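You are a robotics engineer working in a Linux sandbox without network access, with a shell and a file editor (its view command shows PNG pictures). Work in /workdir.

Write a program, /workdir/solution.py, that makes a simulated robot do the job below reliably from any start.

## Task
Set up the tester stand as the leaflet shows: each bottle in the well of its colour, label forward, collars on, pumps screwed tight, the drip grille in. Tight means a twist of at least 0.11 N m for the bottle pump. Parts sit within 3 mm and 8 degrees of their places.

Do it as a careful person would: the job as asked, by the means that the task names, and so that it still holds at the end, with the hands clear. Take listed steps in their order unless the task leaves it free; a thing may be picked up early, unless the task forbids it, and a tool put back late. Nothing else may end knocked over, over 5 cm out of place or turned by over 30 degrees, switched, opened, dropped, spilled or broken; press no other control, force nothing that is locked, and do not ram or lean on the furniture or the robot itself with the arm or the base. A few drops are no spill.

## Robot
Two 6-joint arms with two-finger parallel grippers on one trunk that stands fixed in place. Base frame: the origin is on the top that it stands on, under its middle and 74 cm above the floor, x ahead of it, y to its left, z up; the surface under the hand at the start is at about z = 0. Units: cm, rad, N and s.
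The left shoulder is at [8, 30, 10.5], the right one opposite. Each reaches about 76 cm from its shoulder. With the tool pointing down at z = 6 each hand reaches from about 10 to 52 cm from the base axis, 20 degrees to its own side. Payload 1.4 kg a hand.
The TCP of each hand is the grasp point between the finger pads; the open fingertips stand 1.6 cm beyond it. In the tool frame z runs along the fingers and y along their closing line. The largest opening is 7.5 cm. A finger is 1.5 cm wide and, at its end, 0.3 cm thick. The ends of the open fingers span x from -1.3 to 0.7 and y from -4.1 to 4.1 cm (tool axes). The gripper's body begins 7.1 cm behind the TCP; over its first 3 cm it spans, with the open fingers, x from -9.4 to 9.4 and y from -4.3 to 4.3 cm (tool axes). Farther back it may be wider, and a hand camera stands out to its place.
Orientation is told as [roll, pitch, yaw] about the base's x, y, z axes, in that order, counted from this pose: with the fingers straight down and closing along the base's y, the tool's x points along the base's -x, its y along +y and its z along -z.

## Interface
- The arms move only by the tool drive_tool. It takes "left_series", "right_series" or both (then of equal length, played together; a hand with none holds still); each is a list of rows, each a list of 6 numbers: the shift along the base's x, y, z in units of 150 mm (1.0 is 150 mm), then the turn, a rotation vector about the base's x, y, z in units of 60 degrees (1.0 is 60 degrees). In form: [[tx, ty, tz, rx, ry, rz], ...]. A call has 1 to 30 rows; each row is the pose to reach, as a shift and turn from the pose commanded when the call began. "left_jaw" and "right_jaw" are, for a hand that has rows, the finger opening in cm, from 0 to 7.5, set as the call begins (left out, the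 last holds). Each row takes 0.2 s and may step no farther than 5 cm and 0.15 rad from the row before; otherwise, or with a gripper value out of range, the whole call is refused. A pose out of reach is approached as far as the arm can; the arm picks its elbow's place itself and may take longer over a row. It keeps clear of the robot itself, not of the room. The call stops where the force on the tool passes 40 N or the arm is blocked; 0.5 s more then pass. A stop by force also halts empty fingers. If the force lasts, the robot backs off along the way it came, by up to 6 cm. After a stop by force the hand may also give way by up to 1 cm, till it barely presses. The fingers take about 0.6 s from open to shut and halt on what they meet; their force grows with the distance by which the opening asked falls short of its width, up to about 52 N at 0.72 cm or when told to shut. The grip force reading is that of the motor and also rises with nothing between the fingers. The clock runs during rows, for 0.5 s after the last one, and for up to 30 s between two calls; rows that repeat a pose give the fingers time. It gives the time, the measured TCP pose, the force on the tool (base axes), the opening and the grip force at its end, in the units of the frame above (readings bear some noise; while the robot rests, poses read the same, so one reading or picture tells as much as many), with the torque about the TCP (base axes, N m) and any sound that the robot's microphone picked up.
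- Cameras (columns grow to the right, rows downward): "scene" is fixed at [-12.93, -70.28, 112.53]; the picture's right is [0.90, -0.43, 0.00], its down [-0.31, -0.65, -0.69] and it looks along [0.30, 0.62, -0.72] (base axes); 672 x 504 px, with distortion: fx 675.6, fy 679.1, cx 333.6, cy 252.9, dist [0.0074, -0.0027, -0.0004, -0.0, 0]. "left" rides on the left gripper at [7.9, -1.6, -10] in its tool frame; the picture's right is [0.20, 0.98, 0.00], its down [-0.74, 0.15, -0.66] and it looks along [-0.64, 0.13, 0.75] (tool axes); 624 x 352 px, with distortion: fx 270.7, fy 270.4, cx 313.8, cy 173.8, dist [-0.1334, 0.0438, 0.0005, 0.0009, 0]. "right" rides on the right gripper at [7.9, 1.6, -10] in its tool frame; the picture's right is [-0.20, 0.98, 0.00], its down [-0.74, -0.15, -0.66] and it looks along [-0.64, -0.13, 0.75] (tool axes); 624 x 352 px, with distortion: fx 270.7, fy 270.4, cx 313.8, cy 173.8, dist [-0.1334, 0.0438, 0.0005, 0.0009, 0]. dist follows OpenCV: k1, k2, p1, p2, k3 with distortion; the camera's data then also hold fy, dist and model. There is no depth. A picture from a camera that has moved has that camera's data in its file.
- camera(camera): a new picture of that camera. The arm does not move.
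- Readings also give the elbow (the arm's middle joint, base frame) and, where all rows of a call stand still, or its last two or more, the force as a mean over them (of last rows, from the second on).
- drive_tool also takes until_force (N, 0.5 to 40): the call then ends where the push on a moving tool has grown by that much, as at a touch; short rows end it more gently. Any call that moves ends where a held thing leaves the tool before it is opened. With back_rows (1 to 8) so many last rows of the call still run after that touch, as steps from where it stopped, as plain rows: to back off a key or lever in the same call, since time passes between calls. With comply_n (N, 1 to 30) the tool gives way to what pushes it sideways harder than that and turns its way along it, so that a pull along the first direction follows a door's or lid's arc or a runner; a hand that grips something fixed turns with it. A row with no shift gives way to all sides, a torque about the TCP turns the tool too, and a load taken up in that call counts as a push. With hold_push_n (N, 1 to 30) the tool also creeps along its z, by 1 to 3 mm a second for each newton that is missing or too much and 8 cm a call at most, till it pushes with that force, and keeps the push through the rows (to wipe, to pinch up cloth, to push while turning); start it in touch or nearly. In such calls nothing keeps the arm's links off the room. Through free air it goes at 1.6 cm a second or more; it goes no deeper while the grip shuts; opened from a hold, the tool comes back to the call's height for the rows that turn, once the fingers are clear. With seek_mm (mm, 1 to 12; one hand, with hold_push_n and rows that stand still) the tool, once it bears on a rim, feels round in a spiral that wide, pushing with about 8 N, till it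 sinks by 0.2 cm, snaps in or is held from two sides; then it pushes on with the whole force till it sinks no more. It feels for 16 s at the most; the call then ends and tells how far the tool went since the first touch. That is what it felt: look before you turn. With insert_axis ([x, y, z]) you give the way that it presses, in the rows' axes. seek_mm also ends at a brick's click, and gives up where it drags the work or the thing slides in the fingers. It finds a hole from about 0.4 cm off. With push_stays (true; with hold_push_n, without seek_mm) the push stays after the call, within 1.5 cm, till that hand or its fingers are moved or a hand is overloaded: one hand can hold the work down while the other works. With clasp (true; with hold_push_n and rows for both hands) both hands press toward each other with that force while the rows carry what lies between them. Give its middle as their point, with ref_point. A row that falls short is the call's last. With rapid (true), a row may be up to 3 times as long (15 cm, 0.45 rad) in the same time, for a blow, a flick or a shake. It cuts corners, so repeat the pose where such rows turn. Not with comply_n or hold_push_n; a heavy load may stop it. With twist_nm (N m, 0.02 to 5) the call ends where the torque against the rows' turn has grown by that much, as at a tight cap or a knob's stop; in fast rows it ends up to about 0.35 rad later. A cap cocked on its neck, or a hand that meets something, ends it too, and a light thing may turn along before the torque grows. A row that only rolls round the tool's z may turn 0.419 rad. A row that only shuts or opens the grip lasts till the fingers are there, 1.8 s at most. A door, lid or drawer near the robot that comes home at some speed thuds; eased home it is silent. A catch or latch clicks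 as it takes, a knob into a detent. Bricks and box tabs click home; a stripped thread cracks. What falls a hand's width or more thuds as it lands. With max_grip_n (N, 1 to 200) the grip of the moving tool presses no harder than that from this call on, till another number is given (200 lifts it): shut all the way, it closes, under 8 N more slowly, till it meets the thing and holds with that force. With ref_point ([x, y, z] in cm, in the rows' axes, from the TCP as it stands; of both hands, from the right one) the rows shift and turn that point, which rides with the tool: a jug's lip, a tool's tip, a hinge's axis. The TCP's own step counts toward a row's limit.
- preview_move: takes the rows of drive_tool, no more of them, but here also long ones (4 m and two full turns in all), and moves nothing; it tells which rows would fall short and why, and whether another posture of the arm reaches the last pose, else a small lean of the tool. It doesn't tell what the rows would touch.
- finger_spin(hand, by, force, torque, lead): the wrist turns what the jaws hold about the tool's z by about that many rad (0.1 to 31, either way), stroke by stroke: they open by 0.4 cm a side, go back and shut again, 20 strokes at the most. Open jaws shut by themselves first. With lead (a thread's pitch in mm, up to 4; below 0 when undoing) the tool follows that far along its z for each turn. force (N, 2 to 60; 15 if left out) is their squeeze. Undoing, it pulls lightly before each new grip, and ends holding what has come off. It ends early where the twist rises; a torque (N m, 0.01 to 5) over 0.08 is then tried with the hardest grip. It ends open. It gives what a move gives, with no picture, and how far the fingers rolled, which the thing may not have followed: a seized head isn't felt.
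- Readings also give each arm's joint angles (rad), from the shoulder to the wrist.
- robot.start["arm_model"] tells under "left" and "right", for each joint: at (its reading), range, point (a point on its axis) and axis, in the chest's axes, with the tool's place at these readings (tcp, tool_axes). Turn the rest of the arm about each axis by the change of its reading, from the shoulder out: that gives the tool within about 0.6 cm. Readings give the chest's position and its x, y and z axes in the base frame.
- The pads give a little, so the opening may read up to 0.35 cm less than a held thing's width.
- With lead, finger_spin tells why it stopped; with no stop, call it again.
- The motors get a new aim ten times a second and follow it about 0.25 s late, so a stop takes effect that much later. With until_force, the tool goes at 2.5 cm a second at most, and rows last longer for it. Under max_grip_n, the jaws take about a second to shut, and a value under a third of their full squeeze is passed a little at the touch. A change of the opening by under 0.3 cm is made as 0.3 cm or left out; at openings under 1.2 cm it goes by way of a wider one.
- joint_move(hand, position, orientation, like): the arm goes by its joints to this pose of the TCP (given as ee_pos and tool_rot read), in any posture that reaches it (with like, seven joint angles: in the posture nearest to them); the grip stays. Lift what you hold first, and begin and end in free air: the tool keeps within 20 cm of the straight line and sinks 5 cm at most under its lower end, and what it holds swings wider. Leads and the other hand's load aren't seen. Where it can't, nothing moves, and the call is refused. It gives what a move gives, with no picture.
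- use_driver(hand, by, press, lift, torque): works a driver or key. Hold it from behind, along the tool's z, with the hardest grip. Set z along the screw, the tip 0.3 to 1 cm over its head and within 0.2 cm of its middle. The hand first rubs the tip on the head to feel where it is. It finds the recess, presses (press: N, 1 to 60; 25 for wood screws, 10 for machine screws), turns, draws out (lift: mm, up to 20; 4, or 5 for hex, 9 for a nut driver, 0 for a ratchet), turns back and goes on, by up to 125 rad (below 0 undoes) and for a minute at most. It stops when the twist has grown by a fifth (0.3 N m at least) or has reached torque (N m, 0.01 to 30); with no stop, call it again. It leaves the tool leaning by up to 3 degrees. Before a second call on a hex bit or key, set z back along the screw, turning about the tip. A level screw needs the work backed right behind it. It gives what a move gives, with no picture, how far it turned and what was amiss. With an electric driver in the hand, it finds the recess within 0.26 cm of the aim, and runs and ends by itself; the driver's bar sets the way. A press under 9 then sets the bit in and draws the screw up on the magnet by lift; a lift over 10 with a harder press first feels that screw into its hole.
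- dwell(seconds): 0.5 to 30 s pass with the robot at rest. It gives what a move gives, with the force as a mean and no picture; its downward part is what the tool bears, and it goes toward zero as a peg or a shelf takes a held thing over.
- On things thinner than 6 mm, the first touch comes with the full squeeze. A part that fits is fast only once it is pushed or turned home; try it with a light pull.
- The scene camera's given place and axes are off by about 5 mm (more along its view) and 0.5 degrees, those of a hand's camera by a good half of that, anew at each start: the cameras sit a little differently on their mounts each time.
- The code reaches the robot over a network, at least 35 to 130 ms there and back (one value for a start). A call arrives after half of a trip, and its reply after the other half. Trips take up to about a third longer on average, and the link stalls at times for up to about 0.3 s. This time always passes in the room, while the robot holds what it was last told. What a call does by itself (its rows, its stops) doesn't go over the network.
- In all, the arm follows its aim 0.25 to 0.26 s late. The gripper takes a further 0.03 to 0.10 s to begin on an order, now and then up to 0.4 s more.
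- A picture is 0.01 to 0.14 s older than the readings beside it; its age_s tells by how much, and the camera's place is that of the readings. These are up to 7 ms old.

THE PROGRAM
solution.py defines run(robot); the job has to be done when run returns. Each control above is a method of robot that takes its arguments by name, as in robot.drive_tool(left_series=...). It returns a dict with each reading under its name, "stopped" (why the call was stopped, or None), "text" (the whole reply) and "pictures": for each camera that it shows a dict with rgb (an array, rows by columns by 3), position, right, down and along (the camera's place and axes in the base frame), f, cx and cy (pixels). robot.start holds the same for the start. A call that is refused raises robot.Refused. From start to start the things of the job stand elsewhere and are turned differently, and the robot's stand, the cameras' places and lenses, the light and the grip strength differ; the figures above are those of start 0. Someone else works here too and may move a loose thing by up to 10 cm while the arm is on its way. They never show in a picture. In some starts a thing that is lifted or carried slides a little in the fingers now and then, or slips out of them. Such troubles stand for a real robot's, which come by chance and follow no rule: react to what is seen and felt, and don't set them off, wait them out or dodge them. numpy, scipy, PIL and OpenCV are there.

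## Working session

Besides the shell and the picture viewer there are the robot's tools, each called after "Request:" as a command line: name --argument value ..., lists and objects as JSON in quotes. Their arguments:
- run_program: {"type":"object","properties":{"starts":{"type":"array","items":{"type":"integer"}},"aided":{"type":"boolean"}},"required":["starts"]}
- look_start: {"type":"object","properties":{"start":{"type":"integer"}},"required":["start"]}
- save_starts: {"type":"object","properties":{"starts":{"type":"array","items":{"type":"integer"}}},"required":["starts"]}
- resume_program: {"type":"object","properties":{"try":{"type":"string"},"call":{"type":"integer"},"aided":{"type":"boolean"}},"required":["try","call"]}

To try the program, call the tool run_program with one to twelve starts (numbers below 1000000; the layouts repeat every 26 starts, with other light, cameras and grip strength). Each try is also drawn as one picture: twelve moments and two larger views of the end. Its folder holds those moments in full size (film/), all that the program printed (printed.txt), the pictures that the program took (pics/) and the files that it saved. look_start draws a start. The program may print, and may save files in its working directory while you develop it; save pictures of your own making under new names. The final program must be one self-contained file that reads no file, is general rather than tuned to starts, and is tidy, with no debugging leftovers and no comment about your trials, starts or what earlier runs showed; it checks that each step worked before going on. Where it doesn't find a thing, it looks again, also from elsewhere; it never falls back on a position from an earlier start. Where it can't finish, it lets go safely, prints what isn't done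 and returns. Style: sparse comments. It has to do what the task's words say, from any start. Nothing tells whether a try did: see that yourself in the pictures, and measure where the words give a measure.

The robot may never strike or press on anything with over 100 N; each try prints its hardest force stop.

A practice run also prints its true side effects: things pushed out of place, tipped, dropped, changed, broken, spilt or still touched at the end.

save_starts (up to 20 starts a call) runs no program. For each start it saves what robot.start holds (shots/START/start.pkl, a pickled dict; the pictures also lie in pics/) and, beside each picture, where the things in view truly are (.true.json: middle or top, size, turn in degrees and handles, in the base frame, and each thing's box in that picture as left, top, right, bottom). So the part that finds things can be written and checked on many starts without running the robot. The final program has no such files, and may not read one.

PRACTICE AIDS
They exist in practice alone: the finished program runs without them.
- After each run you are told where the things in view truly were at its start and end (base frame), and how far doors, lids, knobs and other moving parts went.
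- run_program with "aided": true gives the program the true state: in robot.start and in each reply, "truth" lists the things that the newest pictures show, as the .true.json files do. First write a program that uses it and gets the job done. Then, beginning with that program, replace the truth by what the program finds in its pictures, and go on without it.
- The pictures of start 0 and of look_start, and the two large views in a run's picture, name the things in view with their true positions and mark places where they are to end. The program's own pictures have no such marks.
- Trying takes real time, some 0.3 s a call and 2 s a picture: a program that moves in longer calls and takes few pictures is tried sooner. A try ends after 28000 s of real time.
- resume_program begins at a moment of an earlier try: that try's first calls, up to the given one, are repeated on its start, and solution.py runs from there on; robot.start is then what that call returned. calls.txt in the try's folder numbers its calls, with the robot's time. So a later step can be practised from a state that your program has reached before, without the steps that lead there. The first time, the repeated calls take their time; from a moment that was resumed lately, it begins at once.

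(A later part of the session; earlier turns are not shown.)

```bash
cd /workdir/dev; cat p8.py p9.py
```

```text
# ---------------------------------------------------------------- planning moves

# grip is the tool's pose in the thing's frame, target the thing's pose in the stand's frame
Move = namedtuple("Move", "cost thing arm grip opening width target final")
LIFT, HOP = 3.5 * EZ, 3.0
# things are put down only well within the table's edges: this part of it, in the stand's frame
WORKPLACE = np.array([(-48, -31), (46, 24)])


def stations(thing, tools, rise):
    """The tool at the thing, backed off it, and lifting it."""
    return np.array([tools, tools @ pose((0, 0, -thing.BACK)), shifted(tools, rise)])


def reach(arm, thing, tools, rise):
    """The postures at the stations, and what it costs to be so near the joints' ends."""
    q, margin = arm.solve(stations(thing, tools, rise))
    margin = np.where(np.abs(q - q[0]).max((0, -1)) < 1.0, margin.min(0), -1)
    return q, np.where(margin > 0.05, 0.12 / np.maximum(margin, 0.01) + 0.3 * np.maximum(np.abs(q[0, ..., 4]) - 0.9, 0), np.inf)


def tightness(room, q, opening, leeway):
    """What it costs to have so little room at the stations, and something between the camera and the fingers."""
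    balls, gap = gripper_balls(room.hand, opening), np.full(q.shape[1], FAR)
    for postures in (q[0], q[1], (q[0] + q[1]) / 2, q[2], (q[0] + q[2]) / 2):
        free = gap > 0.1
        gap[free] = np.minimum(gap[free], room.clearance(postures[free], balls, 0.75) + leeway[free])
    sight = np.linspace(balls[-1] * (1, 1, 1, 0.5), (0, 0, 4.5, 0), 8)[1:-2]
    blind = room.gaps(moved_balls(forward(room.hand, q[1]), sight)) < 0
    return np.where(gap > 0.1, 0.8 / np.clip(gap, 0.1, 1.5) - 0.53 + 3 * blind, np.inf)


def chain_costs(costs, stops, taking, lying, holding):
    """The least costs, from given ones on, of having a thing lie at each place and of having it in each hold."""
    for _ in range(3):
        holding = np.minimum(holding, (lying[:, None] + costs).min(0) + taking)
        lying = np.minimum(lying, (holding + costs).min(1) + stops)
    return lying, holding


class Planner(Lookout):
    """Chooses arms and grips, and spots on the table where a thing is put down to be taken anew."""

    def holder(self, thing):
        return next((arm for arm in self.arms.values() if arm.load is thing), None)

    def spots(self, thing, count):
        """Free places on the bare table, and what each costs for being near other things."""
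        cells = self.cells[self.random.integers(len(self.cells), size=6 * count)]
        cells = cells + self.random.uniform(-1.7, 1.7, cells.shape)
        holder = self.holder(thing)
        rests = np.r_[thing.rests(), [thing.laid_down()]] if holder and holder.setbacks > 5 else thing.rests()
        rests = self.random.choice(rests, len(cells))
        places = hinge(2, self.random.uniform(-PI, PI, len(cells)), cells * (1, 1, 0)) @ rests
        points = carry(places, thing.skin[::1 + len(thing.skin) // 16])
        local = carry(inv(self.stand.pose), points)[..., :2]
        out = np.array([norm(points[..., :2] - base[:2]) for base in (*BASES.values(), MAST[0])])
        reaches = out[:2].mean(2).min(0)
        keep = np.flatnonzero(self.is_bare(points).all(1) & (out.min((0, 2)) > 11) & (reaches < 54)
                              & ((local > WORKPLACE[0]) & (local < WORKPLACE[1])).all((1, 2)))[:3 * count]
        gaps = self.gaps(thing, places[keep], self.standing(thing))
        costs = 0.8 * (FAR - gaps) + 0.15 * np.maximum(reaches[keep] - 42, 0)
        for other in self.loose(thing):
            costs += 4 * other.hindered * (norm(places[keep, :3, 3] - other.centre) < 19)
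        if holder and holder.setbacks > 2:
            costs += 0.2 * norm(places[keep, :2, 3] - holder.tool[:2, 3])
        return places[keep][gaps > 1.2][:count], costs[gaps > 1.2][:count]

    def odd_grips(self, thing, arm, shaft):
        """A few grips from any side, found by trying many and varying those that leave the hand most room."""
        room, itself, balls = self.room(arm, thing, alone=True), Room(None, [thing], []), gripper_balls(arm.hand, shaft.opening)
        room.ground, rise = self.level(thing), self.way_out(thing)
        low, high = np.array([(0, -4, -3.3, -0.55), (shaft.length, 4, 3.3, 0.55)])
        tries = self.random.uniform(low, high, (40000, 4))
        for blur in (0.04, 0.03, 0.02, 0.01, 0):
            q, costs = reach(arm, thing, thing.pose @ round_shaft(shaft, *tries.T), rise)
            keep = np.flatnonzero(np.isfinite(costs))[:1000]
            tries, q = tries[keep], q[:, keep]
            tools, squared = (thing.pose @ round_shaft(shaft, *(tries * (1, 1, 1, askew)).T) for askew in (1, 0))
            sweeps = [moved_balls(tools @ pose(-back * EZ), balls) for back in (0, 1.5, 3)]
            own = np.min([itself.gaps(sweep) for sweep in sweeps + [moved_balls(squared, finger_balls(shaft.width + 0.5))]], 0)
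            worth = np.min([room.clearance(postures, balls, 0.75) for postures in q], 0).clip(max=1)
            worth += 4 * np.minimum(own - 0.2, 0) - 0.6 * np.abs(tries[:, 3]) - 0.05 * costs[keep]
            order = np.argsort(-worth)[:30]
            best = tries[order[own[order] > 0.08][:3]]
            tries = np.repeat(tries[order], 20, 0)
            tries = np.clip(tries + self.random.normal(0, blur, tries.shape) * (high - low), low, high)
        return Grips(round_shaft(shaft, *best.T), *(np.full(len(best), value) for value in (shaft.width, shaft.opening, 7.0)))

    def first_move(self, thing, grips, seats, spots, spot_costs, aside):
        """The first move of the cheapest chain to a seat; room for the hand is checked only where a good chain needs it."""
        holder, arms = self.holder(thing), list(self.arms.values())
        if holder:
            grips = joined(with_openings(inv(holder.grip)[None], holder.width, np.zeros(1)), grips)
        places, count = np.r_[[thing.pose], seats, spots], len(grips.cost)
        sizes = 1, len(seats), len(spots)
        rises = np.repeat([self.way_out(thing), thing.hover * EZ, LIFT], sizes, 0)[:, None]
        tools = shifted(places, np.outer(np.repeat([0, 0.3, 0], sizes), EZ))[:, None] @ grips.tool
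        q, costs = zip(*(reach(arm, thing, tools, rises) for arm in arms))
        q, costs = np.concatenate(q, 2), np.concatenate(costs, 1)
        costs[1:1 + len(seats)] += np.tile(thing.seat_costs(grips.tool), 2)
        repeats = np.zeros((2, count))
        for arm, tool in thing.tried:
            repeats[arms.index(arm)] += np.exp(-norm(displacement(tool, tools[0]) / np.repeat([3, 0.4], 3)) ** 2)
        costs[0] += np.where(repeats < 2.3, 4 * repeats, np.inf).ravel()
        rooms = [self.room(arm, thing, alone=True) for arm in arms]
        taking = np.tile(HOP + grips.cost, 2)
        stops = np.r_[np.inf, np.full(len(seats), np.inf), spot_costs]
        start, held = np.repeat([np.inf if holder else 0, np.inf, np.inf], sizes), np.full(2 * count, np.inf)
        if holder:
            held[arms.index(holder) * count + np.arange(2)] = grips.cost[:2]
        ends = np.repeat([np.inf, 0, 20 if aside else np.inf], sizes)
        known = np.isinf(costs)
        for _ in range(60):
            before, into = chain_costs(costs, stops, taking, start, held)
            after, onward = chain_costs(costs, stops, taking, ends, np.full(2 * count, np.inf))
            after[1:1 + len(seats)] = np.inf if aside else 0
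            first = held if holder else costs[0] + taking
            totals = first + costs + after[:, None]
            i, j = np.unravel_index(totals.argmin(), totals.shape)
            if np.isinf(totals[i, j]):
                return None
            through = costs + np.minimum(before[:, None] + onward, into + after[:, None])
            through[0, j] = through[i, j] = 0
            through[known] = np.inf
            if through.min() > totals[i, j] + 1e-6 or (known[[0, i], j].all() and i <= len(seats)):
                break
            rows, holds = np.unravel_index(np.argsort(through, axis=None)[:min(150, np.isfinite(through).sum())], costs.shape)
            known[rows, holds] = True
            for side, opening in set(zip(holds // count, grips.opening[holds % count])):
                own = (holds // count == side) & (grips.opening[holds % count] == opening)
                for level, daring, part in ((self.level(thing), thing.daring, own & (rows == 0)), (0.0, 0.0, own & (rows > 0))):
                    rooms[side].ground = level
                    costs[rows[part], holds[part]] += tightness(rooms[side], q[:, rows[part], holds[part]], opening,
                                                                daring + 0.35 * np.isfinite(held[holds[part]]))
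        else:
            return None
        return Move(totals[i, j], thing, arms[j // count], *(column[j % count] for column in (grips.tool, grips.opening, grips.width)),
                    inv(self.stand.pose) @ places[i], i <= len(seats))

    def level(self, thing):
        """The table's height as the pictures of a thing on it give it."""
        return min(carry(thing.pose, thing.skin)[:, 2].min(), 0.0)

    def way_out(self, thing):
        """The shift that brings the thing free: upward, or sideways from under the rack."""
        if isinstance(thing, Pump) and thing.tilt < 0.5 and thing.pose[2, 3] > 6:
            return thing.hover * EZ
        inward = min(((base - thing.centre) * (1, 1, 0) for base in BASES.values()), key=norm)
        lift = LIFT + unit(inward) * np.clip(0.2 * (norm(inward) - 60), 0, 1.2)
        if self.gaps(thing, shifted(thing.pose, lift)[None], self.fixtures)[0] > -0.7:
            return lift
        shifts = np.concatenate([circle(radius, 0.5, 24) for radius in range(2, 12)])
        places = shifted(thing.pose, shifts)
        gaps = np.minimum(self.gaps(thing, places, self.fixtures), 0.7) + np.minimum(self.gaps(thing, places, self.standing(thing)), 0)
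        return shifts[np.argmax(gaps - 0.1 * norm(shifts))]

    def brushed(self, move, margin):
        """The loose things that the arm comes so near to at the ends of a move."""
        thing, hand = move.thing, move.arm.hand
        tools = np.r_[stations(thing, thing.pose @ move.grip, self.way_out(thing)), [self.stand.pose @ move.target @ move.grip]]
        balls = arm_balls(hand, move.arm.solve(tools[:3 + move.final])[0], gripper_balls(hand, move.opening))
        return [other for other in self.loose(thing) if Room(hand, [other], []).gaps(balls).min() < margin]

    def plan(self, thing, seats, aside=False):
        """A move that brings the thing to one of the seats or nearer to it; aside, only to a spot where it can wait."""
        others = self.loose(thing)
        if not aside:
            seats = seats[self.gaps(thing, seats, others) > 0.25]
        if not len(seats):
            return None
        grips, holder = thing.grips(), self.holder(thing)
        move = None if aside else self.first_move(thing, grips, seats, seats[:0], [], aside)
        for last in (False, True):
            if last and not move and not holder and thing.failures and thing.SHAFTS:
                grips = joined(grips, *(self.odd_grips(thing, arm, shaft) for arm in self.arms.values() for shaft in thing.SHAFTS))
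                aside = True
            if move is None or (move.final and move.cost > (6 if holder else 6 + HOP)):
                move = self.first_move(thing, grips, seats, *self.spots(thing, 110000 // len(grips.cost)), aside) or move
        if move and not holder:
            covered = self.gaps(thing, shifted(thing.pose, np.outer([1.0, 2.0, 3.0], EZ)), others).min() < -0.1
            move = move._replace(cost=move.cost + 6 * covered + 2 * thing.failures)
        return move


# ---------------------------------------------------------------- taking things and putting them in place

# where an opening is tried for, in units of its play: along the camera's view, and across it
BESIDE = ((0, 0), (0, 0), (-1, 0), (1, 0), (-2, 0), (2, 0), (0, 1), (0, -1))


def levelled(place, axes):
    """The place, turned about the vertical so that it matches those axes best."""
    match = axes[:2, :2] @ place[:2, :2].T
    return turned(place, math.atan2(match[1, 0] - match[0, 1], np.trace(match)) * EZ, place[:3, 3])


class Hands(Planner):
    def back_off(self, arm, distance):
        """Draws the hand back along its fingers, or as nearly so as the arm can."""
        inward = unit((BASES[arm.hand] - arm.tool[:3, 3]) * (1, 1, 0))
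        ways = unit(-arm.tool[:3, 2] + np.array([0 * EZ, 0.5 * EZ, 0.4 * inward, -0.4 * inward, 2 * EZ]))
        tools = shifted(arm.tool, distance * np.r_[ways, 0.6 * ways])
        margins = arm.solve(inv(arm.error) @ tools)[1]
        arm.line(tools[np.minimum(margins, 0.01).argmax()], exact=False)

    def edge_away(self, arm):
        """Takes an arm that is hemmed in a little way toward more room."""
        room, count = self.room(arm), 200
        shifts = self.random.normal(0, 1.1, (count, 3)) + self.random.uniform(0, 3, (count, 2)) @ [EZ, -arm.tool[:3, 2]]
        q, margin = arm.solve(inv(arm.error) @ shifted(arm.tool @ pose(axes=rot(self.random.normal(0, 0.07, (count, 3)))), shifts))
        gaps = np.array([room.clearance(arm.q + share * (q - arm.q), arm.balls(), 0.5) for share in np.linspace(0, 1, 6)])
        worth = gaps[-1] + 5 * (gaps.min(0) - gaps[0]) + 3 * np.minimum(margin, 0.2) - 99 * ((margin < 0) | (travel(arm.q, q) > 6))
        if worth.max() > gaps[0, 0]:
            arm.glide([q[worth.argmax()]], 0.3)

    def watch(self, arm, picture):
        """Makes sure that the load still lies in the hand as it did; one that has slid badly is to be put down and taken anew."""
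        grip = arm.grip
        self.see_load(arm, picture)
        slid = step_between(grip, arm.grip)
        if norm(slid[:3]) > 0.8 or norm(slid[3:5]) > 0.15 or abs(slid[5]) > 0.3:
            arm.setbacks += 2 * (norm(slid[3:5]) > 0.2 if isinstance(arm.load, Pump) else norm(slid[:3]) > 1.5)
            raise Trouble(f"the {arm.load} has slid in the fingers")

    def has_risen(self, bottle, picture, rise):
        """Whether a seated bottle and its collar are rather seen that much above their seats."""
        parts = [part for part in self.seated((Bottle, Collar)) if norm((part.pose - bottle.pose)[:2, 3]) < 2]
        still, risen = (sum(Fit(part.draw, shifted(part.pose, up * EZ), [picture], (0.25, 0.25, 0.15, 0.03, 0.03, 0.02), (6, 4, 2),
                                covers=self.covers(*parts)).support for part in parts) for up in (0, rise))
        return risen > 1.2 * still + 5

    def withdraw(self, arm, shift):
        """Tells whether the load came away by that shift; a pump that has caught in its thread is lowered again."""
        for bottle in self.seated(Bottle):
            if isinstance(arm.load, Pump) and norm((arm.tool @ arm.grip)[:3, 3] - point(bottle.pose, Pump.REST * EZ)) < 1.2:
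                arm.line(shifted(arm.tool, 1.3 * EZ), 4)
                if self.has_risen(bottle, self.look(arm.hand), 1.3):
                    arm.line(shifted(arm.tool, -1.5 * EZ), 3, free=False)
                    return False
                shift = np.maximum(shift[2] - 1.3, 0) * EZ
        arm.line(shifted(arm.tool, shift), 6)
        return True

    def approach(self, move):
        """Brings the open fingers round the thing, looking at it twice on the way."""
        arm, thing = move.arm, move.thing
        self.go(arm, arm.solve(stations(thing, thing.pose @ move.grip, LIFT)[1])[0], move.opening)
        for back in (1.8, 0):
            planned = thing.pose
            if thing not in self.notice(self.look(arm.hand)) and not (thing.sure and (thing.failures > 1 or not back)):
                raise Trouble(f"the {thing} is not seen where it was")
            room, tool = self.room(arm, thing), thing.pose @ move.grip
            room.ground = self.level(thing) - 0.2
            q = arm.solve(inv(arm.error) @ tool[None])[0]
            if thing.pose[:3, 0] @ planned[:3, 0] < 0.9 and not isinstance(thing, Collar):
                raise Trouble(f"the {thing} lies otherwise than it seemed")
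            if arm.solve(tool)[1] < 0.01 or room.clearance(q, gripper_balls(arm.hand, move.opening), 1)[0] < -0.05 - thing.daring:
                raise Trouble(f"the {thing} can't be taken as planned")
            arm.line(tool @ pose((0, 0, -back)), 6 if back else 3.5)
        arm.settle(tool, 0.25, weights=(1, 1, 1.5))
        if norm(point(arm.tool, PADS) - point(tool, PADS)) > 0.7:
            thing.tried += 2 * [(arm, tool)]
            self.back_off(arm, thing.BACK)
            raise Trouble(f"the {arm.hand} hand doesn't get to the {thing}")

    def release(self, arm, opening):
        back = arm.load.BACK
        arm.let_go(opening)
        self.back_off(arm, back)

    def pick(self, move):
        arm, thing = move.arm, move.thing
        thing.tried.append((arm, thing.pose @ move.grip))
        self.approach(move)
        grip = inv(arm.tool) @ thing.pose
        arm.jaws(0, thing.SQUEEZE)
        arm.load, arm.grip, arm.span, arm.sharp, arm.setbacks = thing, squeezed(thing, grip), arm.width, 0.8, 0
        arm.seized = arm.grip
        if not max(move.width - 0.45, 0.12) < arm.span < move.width + 0.45:
            self.release(arm, move.opening)
            self.doubt(thing)
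            raise Trouble(f"the fingers closed to {arm.span:.1f} cm on the {thing}")
        if self.withdraw(arm, self.way_out(thing)):
            self.watch(arm, self.look(arm.hand))
        else:
            thing.seated = True
            self.release(arm, move.opening)

    def height(self, arm, seat):
        return (arm.tool @ arm.grip - seat)[2, 3]

    def hover(self, arm, target, bottle, height, within):
        """Holds the load that high over its target, as the hand's camera sees both; gives the target in the base frame."""
        thing = arm.load
        on_neck = isinstance(thing, Pump) and height < 4
        lowest = circle(1.2, 0, 4) if bottle and height < 4 else thing.skin[thing.skin[:, 2] < thing.skin[:, 2].min() + 0.01]
        for k in range(4):
            picture = self.look(arm.hand, bottle)
            if not on_neck:
                self.watch(arm, picture)
            seat = levelled(self.stand.pose @ target, arm.tool @ arm.grip) if bottle else self.stand.pose @ target
            tool, marks = shifted(seat, height * EZ) @ inv(arm.grip), carry(arm.grip, np.r_[lowest, [4 * EZ]])
            if arm.miss(tool, marks) < within * (1 + 0.25 * k):
                break
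            arm.settle(tool, 0.7 * within, marks)
        return seat

    def sink(self, arm, seat, height):
        """Lowers the load step by step, with a light push where it sticks; tells whether it got there."""
        start = self.height(arm, seat)
        for level in np.linspace(start, height, 2 + int(max(start - height, 0) / 1.5))[1:]:
            for push in (0, 0.6):
                arm.line(shifted(seat, (level - push) * EZ) @ inv(arm.grip), 3, free=False)
                behind = self.height(arm, seat) - max(level, 0)
                if not 0.35 < behind < 0.95:
                    break
            if behind > 0.42:
                return False
        return True

    def pass_gate(self, arm, target, bottle, gate):
        """Takes the load through one opening; where it is held up, lifts it and tries beside."""
        along = unit(-arm.tool[:3, 0] * (1, 1, 0) + arm.tool[:3, 2] * (1, 1, 0)) @ self.stand.pose[:3, :3]
        seat = levelled(self.stand.pose @ target, arm.tool @ arm.grip) if bottle else self.stand.pose @ target
        for ahead, across in BESIDE:
            q = arm.solve(shifted(seat, 0.3 * EZ)[None] @ inv(arm.grip))[0]
            if self.room(arm, alone=True).clearance(q, gripper_balls(arm.hand, arm.width), 0.75)[0] < -0.4:
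                arm.setbacks += 1
                raise Trouble(f"the hand has no room to put the {arm.load} in as it is held")
            arm.line(shifted(seat, (gate.entry + 0.5) * EZ) @ inv(arm.grip), 4)
            offset = gate.play * (ahead * along + across * np.cross(EZ, along))
            seat = self.hover(arm, shifted(target, offset), bottle, gate.entry + 0.4, 0.5 * gate.play)
            if self.sink(arm, seat, gate.inside) or not self.withdraw(arm, (gate.entry + 0.5 - self.height(arm, seat)) * EZ):
                return seat
        arm.setbacks += 2
        raise Trouble(f"the {arm.load} doesn't go in")

    def insert(self, arm, target, bottle):
        """Takes the load to its seat, or else straight out again."""
        thing, seat = arm.load, self.stand.pose @ target
        try:
            for gate in thing.GATES:
                seat = self.pass_gate(arm, target, bottle, gate)
            if gate.inside > thing.RELEASE + 0.2:
                self.sink(arm, seat, thing.RELEASE)
        except Trouble:
            if self.withdraw(arm, max(thing.hover - self.height(arm, seat), 0) * EZ):
                raise
        return levelled(self.stand.pose @ target, arm.tool @ arm.grip) if bottle else self.stand.pose @ target

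    def put(self, move, bottle):
        """Brings the load to the move's target, a seat or a spot on the table, and lets it go there."""
        arm, thing = move.arm, move.thing
        above = shifted(self.stand.pose @ move.target, thing.hover * EZ if move.final else LIFT)
        tilt = max(thing.tilt, angle_between(above[:3, 2], EZ), 0.2) + 0.3
        self.go(arm, arm.solve(above @ inv(arm.grip))[0], upright=(arm.grip[:3, 2], tilt) if isinstance(thing, Bottle) else None)
        picture = self.look(arm.hand, bottle)
        self.watch(arm, picture)
        if move.final:
            place = self.insert(arm, move.target, bottle)
        else:
            self.notice(picture)
            place = self.stand.pose @ move.target
            if self.gaps(thing, place[None], self.standing())[0] < 0.5:
                raise Trouble(f"the spot for the {thing} is taken")
            self.sink(arm, place, -0.7)
            arm.line(shifted(arm.tool, 0.1 * EZ), 3, free=False)
        thing.pose, thing.spread, thing.tried = place, np.diag(np.square(thing.SPREAD)) / 8, []
        self.release(arm, move.opening)
        return self.look(arm.hand, bottle)
```

```bash
cd /workdir/dev; cat pa.py pb.py; cat dv.py e7.py e10.py
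```

```text
# ---------------------------------------------------------------- screwing the pumps down

YAW_STEP, LEANS, WIDE = 5 * DEG, np.arange(0, 46, 5) * DEG, 7.3
# the grip in N, the rad a row, and the twist in N m that ends the stroke
Stroke = namedtuple("Stroke", "squeeze pace twist")
RUNNING, TIGHTENING, UNDOING = Stroke(25, 0.11, 0.15), Stroke(45, 0.035, 0.25), Stroke(45, 0.07, 0.3)


def over_head(pump, yaws, leans, lift=0.0):
    """Tool poses that have the pump's head between the pads, from above."""
    yaws, leans = np.broadcast_arrays(np.atleast_1d(yaws), leans)
    return shifted(pinching(leaning(yaws, leans), 0 * yaws, 2.35 + lift), point(pump.pose, 3 * EZ) - 3 * EZ)


def outward(arm, thing):
    return math.atan2(*(thing.centre - BASES[arm.hand])[1::-1])


def heading(arm, thing):
    """The tool's yaw, counted on from the way that the arm points."""
    return outward(arm, thing) + wrap(math.atan2(-arm.tool[0, 1], arm.tool[1, 1]) - outward(arm, thing))


class Fitter(Hands):
    def see_pump(self, arm, pump, bottle, rolled=0.0):
        """Looks at a pump on its bottle, after the fingers have rolled that far, and counts how far it has been wound."""
        picture, before = self.look(arm.hand, bottle), yaw_of(pump.pose)
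        pump.pose = levelled(bottle.pose @ pose((Pump.REST - 0.3) * EZ), pump.pose @ flat(0, 0, rolled))

        def fit():
            return Fit(pump.draw, pump.pose, [picture], (0.3, 0.3, 0.4, 0.02, 0.02, 0.02), (10, 6, 3, 2), covers=self.covers(pump))

        rough = fit()
        if rough.quality > 0.3:
            pump.pose = rough.pose @ flat(0, 0, spout_turn(picture, rough.pose, set(self.of_kind(Pump)) - {pump}))
        surplus = wrap(yaw_of(pump.pose) - before - 0.92 * rolled)
        pump.wound -= 0.92 * rolled + surplus * (abs(surplus) < 0.7)
        if rough.quality <= 0.3:
            raise Trouble("the pump is not seen on its bottle")
        pump.pose = levelled(fit().pose, pump.pose)

    def room_round(self, arm, pump, bottle, q):
        return self.room(arm, pump, bottle, alone=True).clearance(q, gripper_balls(arm.hand, WIDE))

    def stroke_for(self, arm, pump, bottle, turn):
        """The most of that turn that the arm can give the pump in one go, its fingers clear of the spout: turn, first yaw, lean."""
        middle = outward(arm, pump)
        leans, yaws = grid(LEANS, middle - np.sign(turn) * np.arange(-28, 29) * YAW_STEP).T
        tools = over_head(pump, yaws, leans)
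        q, margin = arm.solve(np.array([tools, shifted(tools, 0.6 * EZ)]))
        free = margin.min(0) > 0.04
        free[free] = self.room_round(arm, pump, bottle, q[0, free]) > 0.25
        free = free.reshape(len(LEANS), -1)
        runs = np.zeros(free.shape)
        for k in range(1, runs.shape[1]):
            runs[:, k] = (runs[:, k - 1] + YAW_STEP) * free[:, k] * free[:, k - 1]
        gaps = pump.spout_gaps(inv(pump.pose) @ tools, 2.7)
        lengths = np.minimum(runs.ravel(), min(abs(turn), 3.3)) * (gaps > 0.25)
        k = np.argmax((lengths > 0) + lengths - 0.5 * leans + 0.3 * np.minimum(gaps, 0.6)
                      - 0.02 * np.abs(yaws - middle + 0.5 * np.sign(turn) * lengths))
        return np.sign(turn) * lengths[k], yaws[k], leans[k]

    def straddle(self, arm, pump, bottle, yaw, lean):
        """Brings the open fingers round the pump's head, at that yaw and lean."""
        if norm(point(arm.tool, PADS) - point(pump.pose, 3 * EZ)) < 1.5:
            now = np.array([heading(arm, pump), angle_between(arm.tool[:3, 2], -EZ)])
            shares = np.linspace(0, 1, 3 + int(norm((yaw, lean) - now) / 0.13))[1:]
            tools = over_head(pump, *(now + np.outer(shares, (yaw, lean) - now)).T, 0.3 * (shares < 1))
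            path, margin = arm.solve(inv(arm.error) @ tools)
            if margin.min() > 0 and self.room_round(arm, pump, bottle, path).min() > 0:
                return arm.follow(path)
            self.back_off(arm, 3)
        q, margin = arm.solve(over_head(pump, yaw, lean + np.arange(5) * 0.12, 2.6))
        self.go(arm, q[np.minimum(margin, self.room_round(arm, pump, bottle, q) / 4).clip(max=0.06).argmax()], WIDE)
        self.see_pump(arm, pump, bottle)
        arm.line(over_head(pump, yaw, lean)[0], 4)

    def turn_pump(self, arm, pump, bottle, turn, stroke):
        """Gives the pump one stroke of at most that turn; tells whether the twist ended it."""
        turn, yaw, lean = self.stroke_for(arm, pump, bottle, turn)
        if not turn:
            raise Trouble(f"the {arm.hand} hand can't turn the pump")
        self.straddle(arm, pump, bottle, yaw, lean)
        self.see_pump(arm, pump, bottle)
        if pump.spout_gaps(inv(pump.pose) @ over_head(pump, yaw, lean), 2.7)[0] < 0.05:
            return False
        arm.settle(over_head(pump, yaw, lean)[0], 0.2)
        arm.jaws(0, stroke.squeeze)
        axis, stopped = point(pump.pose, 3 * EZ), None
        if abs(arm.width - 2.7) < 0.3:
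            tools = [shifted(turned(arm.tool, angle * EZ, axis), max(angle / (1 if turn < 0 else 20), -0.3) * EZ)
                     for angle in np.linspace(0, turn, 2 + int(abs(turn) / stroke.pace))[1:]]
            stopped = arm.send(arm.lead(arm.solve(inv(arm.error) @ np.array(tools))[0])[0], twist_nm=stroke.twist)
        rolled, held = heading(arm, pump) - yaw, abs(arm.width - 2.7) < 0.3
        arm.let_go(WIDE)
        self.see_pump(arm, pump, bottle, rolled)
        return held and "torque" in (stopped or "")

    def screw(self, pump, bottle):
        """Runs the pump down its thread and tightens it; one that binds early is turned back, to be begun anew."""
        arm = max(self.arms.values(), key=lambda arm: np.dot(self.stroke_for(arm, pump, bottle, -PI), (-1, 0, -1))
                  - 0.4 * arm.parked + self.random.uniform(0, pump.failures))
        stops = 0
        for _ in range(24):
            left = Pump.THREAD - pump.wound
            firm = abs(left) < 0.6 or (stops > 0 and (left < 0.3 * Pump.THREAD or pump.begun_anew))
            turn = 0.9 if firm else left - 0.3 if left > 0 else PI
            stopped = self.turn_pump(arm, pump, bottle, -turn, TIGHTENING if firm else RUNNING)
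            stops = stops + 1 if stopped else 0
            pump.tight = firm and stops > (1 if abs(Pump.THREAD - pump.wound) < 0.3 else 3)
            if pump.tight or stops > 3 or pump.wound > Pump.THREAD + 3 * PI:
                break
        for _ in range(5 if stops > 3 and not pump.tight else 0):
            if pump.wound > 0.3:
                self.turn_pump(arm, pump, bottle, pump.wound, UNDOING)
            pump.begun_anew = True
        self.back_off(arm, 3)
        if pump.wound > Pump.THREAD + 3 * PI and not pump.tight:
            pump.seated, pump.wound = False, 0.0
        if not pump.tight:
            raise Trouble("the pump doesn't run down its thread")


# ---------------------------------------------------------------- the job

ORDER = Grille, Bottle, Collar, Pump
COUNTS = {Grille: 1, Bottle: 4, Collar: 4, Pump: 4}
PATIENCE = 24


class Job(Fitter):
    subject = None

    def bottle_under(self, place):
        return min(self.seated(Bottle), key=lambda bottle: norm((bottle.pose - place)[:2, 3]))

    def seats(self, thing):
        """The thing's places in the finished stand that are still empty."""
        if isinstance(thing, Grille):
            places = hinge(2, np.array([0, PI]), Stand.TROUGH)
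        elif isinstance(thing, Bottle):
            places = pose(Stand.WELLS[[self.stand.colours.index(thing.colour)]])
        else:
            taken = [point(inv(self.stand.pose), other.centre) for other in self.seated(type(thing))]
            places = np.concatenate([hinge(2, np.arange(24) * PI / 12, well + (Pump.REST if isinstance(thing, Pump) else Bottle.SHOULDER) * EZ)
                                     for well in Stand.WELLS if all(abs(other[0] - well[0]) > 3 for other in taken)])
        return self.stand.pose @ places

    def due(self):
        """The kind of thing that the leaflet wants next."""
        return next((kind for kind in ORDER if len(self.seated(kind)) < COUNTS[kind]), None)

    def move_for(self, thing):
        return self.plan(thing, self.seats(thing), aside=not (thing.ready and isinstance(thing, self.due())))

    def in_the_way(self, thing):
        """The loose things that hinder the move that there would be without them."""
        everything, others = self.things, self.loose(thing)
        self.things = [other for other in everything if other not in others]
        try:
            move = self.move_for(thing)
        finally:
            self.things = everything
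        places = np.r_[[thing.pose], self.seats(thing)[::6] if isinstance(thing, self.due()) else [thing.pose]]
        thing.hindered = True
        return [other for other in others if self.gaps(thing, places, [other]).min() < 0.4] + (self.brushed(move, 1.5) if move else [])

    def choose(self):
        """The cheapest move for a thing that is due, else for a thing that is in its way."""
        things = [thing for thing in self.loose() if isinstance(thing, self.due()) and thing.sure]
        tried, cramped = list(things), []
        while things:
            moves = sorted(filter(None, map(self.move_for, things)), key=lambda move: move.cost)
            for move in moves:
                if not (move.thing.stuck and self.brushed(move, 0.8)):
                    return move
            cramped += moves
            hindering = [other for thing in things for other in self.in_the_way(thing)]
            things = [other for other in self.loose(*tried) if other.sure and other in hindering]
            tried += things
        if cramped:
            return cramped[0]
        for thing in tried:
            thing.failures, thing.stuck = thing.failures + 1, thing.stuck + 1
            if thing.stuck % 3 == 0:
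                thing.tried = []
                self.doubt(thing)
        return None

    def in_seat(self, thing, picture):
        """Whether the picture shows the thing in the seat that its pose names, and where it is; None if it isn't seen."""
        seat, covers = thing.pose, self.covers(thing)
        starts = [align_grille(picture, seat) if isinstance(thing, Grille) else seat]
        if not isinstance(thing, Grille):
            starts += [nudged(seat, np.r_[0, 0, thing.GATES[-1].entry, tilt]) for tilt in circle(0.15, 0, 4)]
        fits = [fit_thing(thing, picture, [start], (0.4, 0.4, 0.5, 0.1, 0.1, 0.1), 0.6, covers, start) for start in starts]
        fit = max(fits, key=lambda fit: fit.support * (1.15 if fit is fits[0] else 1))
        marks = thing.skin[thing.skin[:, 2] >= 0]
        off = carry(fit.pose, marks) - carry(levelled(seat, fit.pose) if isinstance(thing, (Collar, Pump)) else seat, marks)
        if fit.quality < 0.3 or fit.support < 6:
            return None, seat
        return bool(np.abs(off[:, 2]).max() < thing.PROUD and norm(off[:, :2].mean(0)) < thing.ASTRAY), fit.pose

    def confirm(self, thing, picture=None):
        """Tells whether the thing is in its seat, looking from elsewhere too if it doesn't seem so; else notes where it is."""
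        bottle = self.bottle_under(thing.pose) if isinstance(thing, (Collar, Pump)) else None
        marks = carry(thing.pose, thing.skin[thing.skin[:, 2] >= 0][::3] * 1.2) + 0.4 * EZ
        thing.seated, visited, found = True, [], []
        for _ in range(3):
            if picture is None:
                arm, q = self.best_view(self.arms.values(), marks, lambda scales, _: np.minimum(scales, 14) ** 2, visited)
                visited.append(q)
                self.go(arm, q, 7.5)
                picture = self.look(arm.hand, bottle)
            seated, place = self.in_seat(thing, picture)
            if seated and isinstance(thing, Pump):
                thing.pose = levelled(thing.pose, place @ flat(0, 0, spout_turn(picture, place, set(self.of_kind(Pump)) - {thing})))
            if seated:
                return True
            picture = None
            found += [place] * (seated is not None)
            if len(found) == 2:
                break
        if found:
            thing.pose, thing.seated = found[-1], False
        else:
            self.doubt(thing)
        return False

    def deliver(self, thing):
        move = self.move_for(thing) if self.holder(thing).setbacks < 3 else None
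        move = move or self.plan(thing, self.seats(thing), aside=True)
        if not move:
            raise Trouble(f"there is no place for the {thing} as it is held")
        bottle = self.bottle_under(self.stand.pose @ move.target) if move.final and isinstance(thing, (Collar, Pump)) else None
        picture = self.put(move, bottle)
        if not move.final:
            if thing not in self.notice(picture) or not thing.ready:
                self.doubt(thing)
        elif not self.confirm(thing, picture):
            raise Trouble(f"the {thing} is not in its seat")

    def undone(self):
        counts = {f"{kind.__name__.lower()}(s) not in place": COUNTS[kind] - len(self.seated(kind)) for kind in ORDER}
        counts["pump(s) not tight"] = sum(not pump.tight for pump in self.seated(Pump))
        return {what: count for what, count in counts.items() if count}

    def step(self):
        """Puts down the thing that is held, or screws down a pump, or takes the next thing."""
        self.subject = next((arm.load for arm in self.arms.values() if arm.load), None)
        if self.subject:
            return self.deliver(self.subject)
        self.subject = next((pump for pump in self.seated(Pump) if not pump.tight), None)
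        if self.subject:
            return self.screw(self.subject, self.bottle_under(self.subject.pose))
        if any(kind in (Bottle, self.due()) for kind, _ in self.missing()):
            self.park_both()
            self.notice(self.look("scene"))
            self.search(Bottle, self.due(), pictures=6)
        move = self.choose()
        if not move:
            self.look_again()
            raise Trouble(f"no {self.due().__name__.lower()} can be taken")
        self.subject = move.thing
        self.pick(move)

    def park_both(self):
        for arm in sorted(self.arms.values(), key=lambda arm: arm.parked):
            self.park(arm)

    def look_again(self):
        """Looks for what is missing, in the empty seats too; where no picture is clear, the likeliest find is taken for it."""
        kind = self.due()
        for thing in self.things:
            thing.merit *= 1 if thing.sure else 0.4
        self.search(*ORDER, pictures=8)
        for thing in sorted(self.of_kind(kind), key=lambda thing: -thing.merit):
            thing.sure = thing.sure or (thing.merit > 2.5 and (kind, thing.colour) in self.missing())
        for colour in [colour for other, colour in self.missing() if other is kind]:
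            for place in self.seats(kind(np.eye(4), colour))[::24]:
                thing = kind(place, colour)
                if (kind, colour) in self.missing() and self.confirm(thing):
                    thing.sure, thing.merit = True, 10.0
                    self.things.append(thing)

    def regain(self, arm):
        """The load has slipped: what still hangs in the fingers is to be put down near by, what is gone is to be looked for."""
        thing, pads = arm.load, point(arm.tool, PADS)
        if arm.width < 0.6 or (isinstance(thing, Bottle) and pads[2] < Bottle.MOUTH + 1):
            thing.pose = flat(*pads[:2]) @ thing.rests()[0]
            self.doubt(thing)
            return self.release(arm, 7.5)
        if isinstance(thing, Bottle) and arm.width < 2.5:
            arm.grip = arm.seized = inv(arm.tool) @ flat(*pads[:2], yaw_of(arm.tool @ arm.grip), pads[2] - 10.6)
        arm.span, arm.sharp, arm.setbacks = arm.width, 1.0, arm.setbacks + 3
        self.see_load(arm, self.look(arm.hand))

    def recover(self, trouble):
        """Takes note of what went wrong, and of what has left the fingers."""
        if self.subject:
            self.subject.failures += 1
            if self.subject.failures % 4 == 0 and self.subject in self.loose():
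                self.doubt(self.subject)
        for arm in self.arms.values():
            arm.setbacks += 1
            if arm.load and abs(arm.width - arm.span) > min(0.25, 0.5 * arm.span):
                self.regain(arm)
        if isinstance(trouble, HemmedIn):
            self.edge_away(trouble.arm)

    def attempt(self, action, tries=1):
        """Tells whether the action went through, at one of so many tries."""
        mishaps = Trouble, ValueError, self.robot.Refused
        for _ in range(tries):
            try:
                action()
                return True
            except mishaps as trouble:
                print(trouble)
                with contextlib.suppress(*mishaps):
                    self.recover(trouble)
        return False

    def work(self):
        """Goes on step by step for as long as the job gets nearer to its end."""
        fewest, patience = math.inf, PATIENCE
        while self.undone() and patience:
            self.attempt(self.step)
            left = sum(self.undone().values()) + COUNTS[Pump] - len(self.seated(Pump))
            fewest, patience = min(left, fewest), PATIENCE if left < fewest else patience - 1

    def review(self):
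        """The grille is the one part that nothing holds down."""
        for grille in self.seated(Grille):
            self.confirm(grille)

    def finish(self):
        """Puts down what is still held and takes both hands clear."""
        for arm in self.arms.values():
            if arm.load:
                arm.setbacks += 3
                self.deliver(arm.load)
        self.park_both()


def run(robot):
    job = Job(robot)
    if job.attempt(job.get_bearings, 2) and job.attempt(job.calibrate_both, 4):
        job.attempt(lambda: job.search(*ORDER), 3)
        job.work()
        if not job.undone():
            job.attempt(job.review, 2)
            job.work()
        job.attempt(job.finish, 10)
    for what, count in job.undone().items():
        print(f"Not done: {count} {what}")
    if not job.undone():
        print("The tester stand is set up.")
import pickle as _pk, time as _time, traceback as _tb
np.set_printoptions(precision=3,suppress=True,linewidth=170)
LOG=[]; RIG=[]
def rel(T,G):
    d=step_between(G,T); return '(%.2f %.2f %.2f|%.1f %.1f %.1f)'%(*d[:3],*(d[3:]/DEG))
def snap(r): return [(type(t).__name__,t.colour,t.pose.copy(),t.sure,t.seated,float(t.merit)) for t in [r.stand]+r.fixtures+r.things if t]
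class Proxy:
    def __init__(s,robot): s._r=robot; s.start=robot.start; s.Refused=robot.Refused; s.n=0; s.t=0; s.calls=[]; s.truth=None
    def __getattr__(s,k):
        f=getattr(s._r,k)
        def g(**kw):
            if LOG and 'things' not in LOG[-1] and RIG: LOG[-1]['things']=snap(RIG[0])
            o=f(**kw); s.n+=1; s.t=o.get('time',s.t); s.truth=o.get('truth',getattr(s,'truth',None))
            s.calls.append((s.n,k,{a:b for a,b in kw.items() if 'series' not in a},{a:b for a,b in o.items() if a not in('pictures','truth','arm_model')},{h:a.aim.copy() for h,a in RIG[0].arms.items()} if RIG else None))
            return o
        return g
_look=Rig.look
def _lk(self,camera,*a):
    if not RIG: RIG.append(self)
    n=len(self.calibration.sightings); p=_look(self,camera,*a)
    LOG.append(dict(n=self.robot.n,cam=camera,pose=p.pose.copy(),tool=p.tool,q=p.q,width=p.width,hidden=np.packbits(p.hidden>.5),stand=len(self.calibration.sightings)>n,x=self.calibration.x.copy(),truth=self.robot.truth,grip={h:a.grip.copy() for h,a in self.arms.items() if a.load}))
    return p
Rig.look=_lk
def say(*a): print('#%d'%RIG[0].robot.n if RIG else '#',*a)
def dump():
    if LOG and RIG: LOG[-1].setdefault('things',snap(RIG[0]))
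    _pk.dump(dict(pics=LOG,calls=RIG[0].robot.calls if RIG else []),open('log.pkl','wb'))
def save_state(r,name):
    def plain(o): return {k:v for k,v in o.__dict__.items() if k not in('calibration','robot','skin','load','reply','tried')}
    _pk.dump(dict(n=r.robot.n,cal=plain(r.calibration),arms={h:plain(a) for h,a in r.arms.items()},things=[(type(t).__name__,plain(t)) for t in [r.stand]+r.fixtures+r.things],
      blanks={h:{k:v for k,v in b.__dict__.items() if k in('hidden','pose','focal','centre','dist')} for h,b in r.blanks.items()},cells=r.cells,scanned=r.scanned,bare=r.bare),open(name,'wb'))
def load_state(r,path):
    d=_pk.load(open(path,'rb')); r.calibration.__dict__.update(d['cal']); r.robot.n=d['n']; r.cells,r.scanned=d['cells'],d['scanned']; RIG.append(r); r.bare=d.get("bare",0.)
    for h,a in r.arms.items(): a.__dict__.update(d['arms'][h])
    for h,b in d['blanks'].items(): r.blanks[h]=Picture.__new__(Picture); r.blanks[h].__dict__.update(b)
    L=[]
    for k,v in d['things']: t=globals()[k](v['pose']); t.__dict__.update(v); L.append(t)
    r.stand,r.fixtures,r.things=L[0],L[1:4],L[4:]
def extra(a): return [l for l in a.reply['text'].split('\n') if not l.startswith(('left','right','time','chest'))]
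def wrapm(cls,name,pre=None,post=None):
    f=getattr(cls,name)
    def g(self,*a,**k):
        c=pre(self,*a,**k) if pre else None
        o=f(self,*a,**k)
        if post: post(self,o,c,*a,**k)
        return o
    setattr(cls,name,g)
def desc(m): return '%s %s cost %.1f lean %.0f open %.1f %s'%(m.thing,m.arm.hand,m.cost,math.asin(np.clip(-m.grip[2,0],-1,1))/DEG,m.opening,'FINAL' if m.final else 'spot %s'%m.target[:2,3].round())
wrapm(Hands,'pick',lambda s,m:say('PICK',desc(m),m.thing.pose[:3,3].round(),'t %.0f'%s.robot.t),lambda s,o,c,m:say('  held w %.2f q %.2f'%(m.arm.width,m.arm.sharp),rel(inv(m.arm.grip),m.grip)))
wrapm(Hands,'put',lambda s,m,b:say('PUT',desc(m),'t %.0f'%s.robot.t))
wrapm(Rig,'see_load',lambda s,a,p:a.grip,lambda s,o,g,a,p:(not o or norm(step_between(g,a.grip)*(1,1,1,9,9,9))>.45) and say('  load',o,'q %.2f'%a.sharp,rel(a.grip,g)))
wrapm(Hands,'hover',None,lambda s,o,c,a,t,b,h,w:say('  hover',rel(a.tool@a.grip,shifted(o,h*EZ)),'S' if LOG[-1]['stand'] else '','err',rel(a.tool,forward(a.hand,a.q))))
wrapm(Hands,'sink',None,lambda s,o,c,a,seat,h:say('  sink %.1f'%h,o,rel(a.tool@a.grip,seat),a.reply[a.hand+'_contact_force']))
wrapm(Job,'in_seat',None,lambda s,o,c,t,p:say('  SEAT',t,o[0],rel(o[1],t.pose)))
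wrapm(Job,'work',lambda s:(say('work',s.robot.t,[(k.__name__,c) for k,c in s.missing()]),s.__dict__.get('saved') or save_state(s,'s0.pkl'),setattr(s,'saved',1)))
wrapm(Lookout,'doubt',lambda s,t:say('  doubt',t,t.pose[:3,3].round()))
wrapm(Job,'recover',lambda s,e:say('TROUBLE',str(e)[:110],'' if isinstance(e,Trouble) else 'CRASH '+_tb.format_exc()[-700:]))
def steps(r,n,until=lambda:False):
    bad=0
    for _ in range(n):
        if until() or not r.undone() or bad>5: break
        try: r.step()
        except Trouble as e: r.recover(e); bad+=1
def tp(r,p):
    T=[t for t in (r.robot.truth or []) if 'pump' in t['name']]
    if not T: return ''
    t=min(T,key=lambda t:norm(np.array(t['centre'])-p.centre)); return 'TRUE %s yaw %s tilt %s'%(t['centre'],t['yaw'],t['tilt'])
wrapm(Fitter,'turn_pump',None,lambda s,o,c,a,p,b,t,k:say('  turn',a.hand[0],'%.0f'%(t/DEG),k.twist,o,'wound %.0f'%(p.wound/DEG),'seen %.0f'%(wrap(yaw_of(p.pose)+PI/2)/DEG),tp(s,p)))
import sys as _sys, io as _io
_run=run
def run(robot):
    out=_sys.stdout; _sys.stdout=buf=_io.StringIO(); t0=_time.time(); c0=_time.process_time(); p=Proxy(robot)
    try: _run(p)
    except Exception: print('CRASH',_tb.format_exc()[-900:])
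    _sys.stdout=out; s=buf.getvalue(); open('out.txt','w').write(s)
    print(s.strip().split('\n')[-1][:200],'troubles',s.count('TROUBLE'),'crash',s.count('CRASH'),'t %d wall %d cpu %d'%(p.t,_time.time()-t0,_time.process_time()-c0))
    dump()
import sys as _sys, io as _io

def run(robot):
    out=_sys.stdout; _sys.stdout=buf=_io.StringIO(); t0=_time.time(); c0=_time.process_time(); p=Proxy(robot)
    try: _run(p)
    except Exception: print('CRASH',_tb.format_exc()[-900:])
    _sys.stdout=out; s=buf.getvalue(); open('out.txt','w').write(s)
    print(s.strip().split('\n')[-1][:200],'troubles',s.count('TROUBLE'),'crash',s.count('CRASH'),'t %d wall %d cpu %d'%(p.t,_time.time()-t0,_time.process_time()-c0))
    dump()
def _run(robot):
    job=Job(robot); job.get_bearings(); job.calibrate_both(); job.attempt(lambda: job.search(*ORDER), 3); save_state(job,'s0.pkl')
    job.due=lambda: Pump
    job.seats=lambda t: job.stand.pose@hinge(2,np.arange(24)*PI/12,Stand.WELLS[0]+Pump.REST*EZ)
    mf=job.move_for
    far=lambda t: isinstance(t,Pump) and norm(t.centre-BASES['right'])>64
    job.move_for=lambda t: job.plan(t,job.seats(t),aside=True) if (far(t) or job.holder(t)) else None
    job.in_the_way=lambda t: []
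    for k in range(22):
        job.attempt(job.step)
        say('STATE',[(t.pose[:3,3].round(1),t.sure,t.stuck,t.failures) for t in job.of_kind(Pump) if far(t)],[(x['centre'],x['yaw']) for x in robot.truth or [] if 'pump' in x['name'] and x['centre'][0]>60])
        if not job.missing() and not any(far(t) for t in job.of_kind(Pump)) and not any(a.load for a in job.arms.values()): say('GOT IT'); break
```

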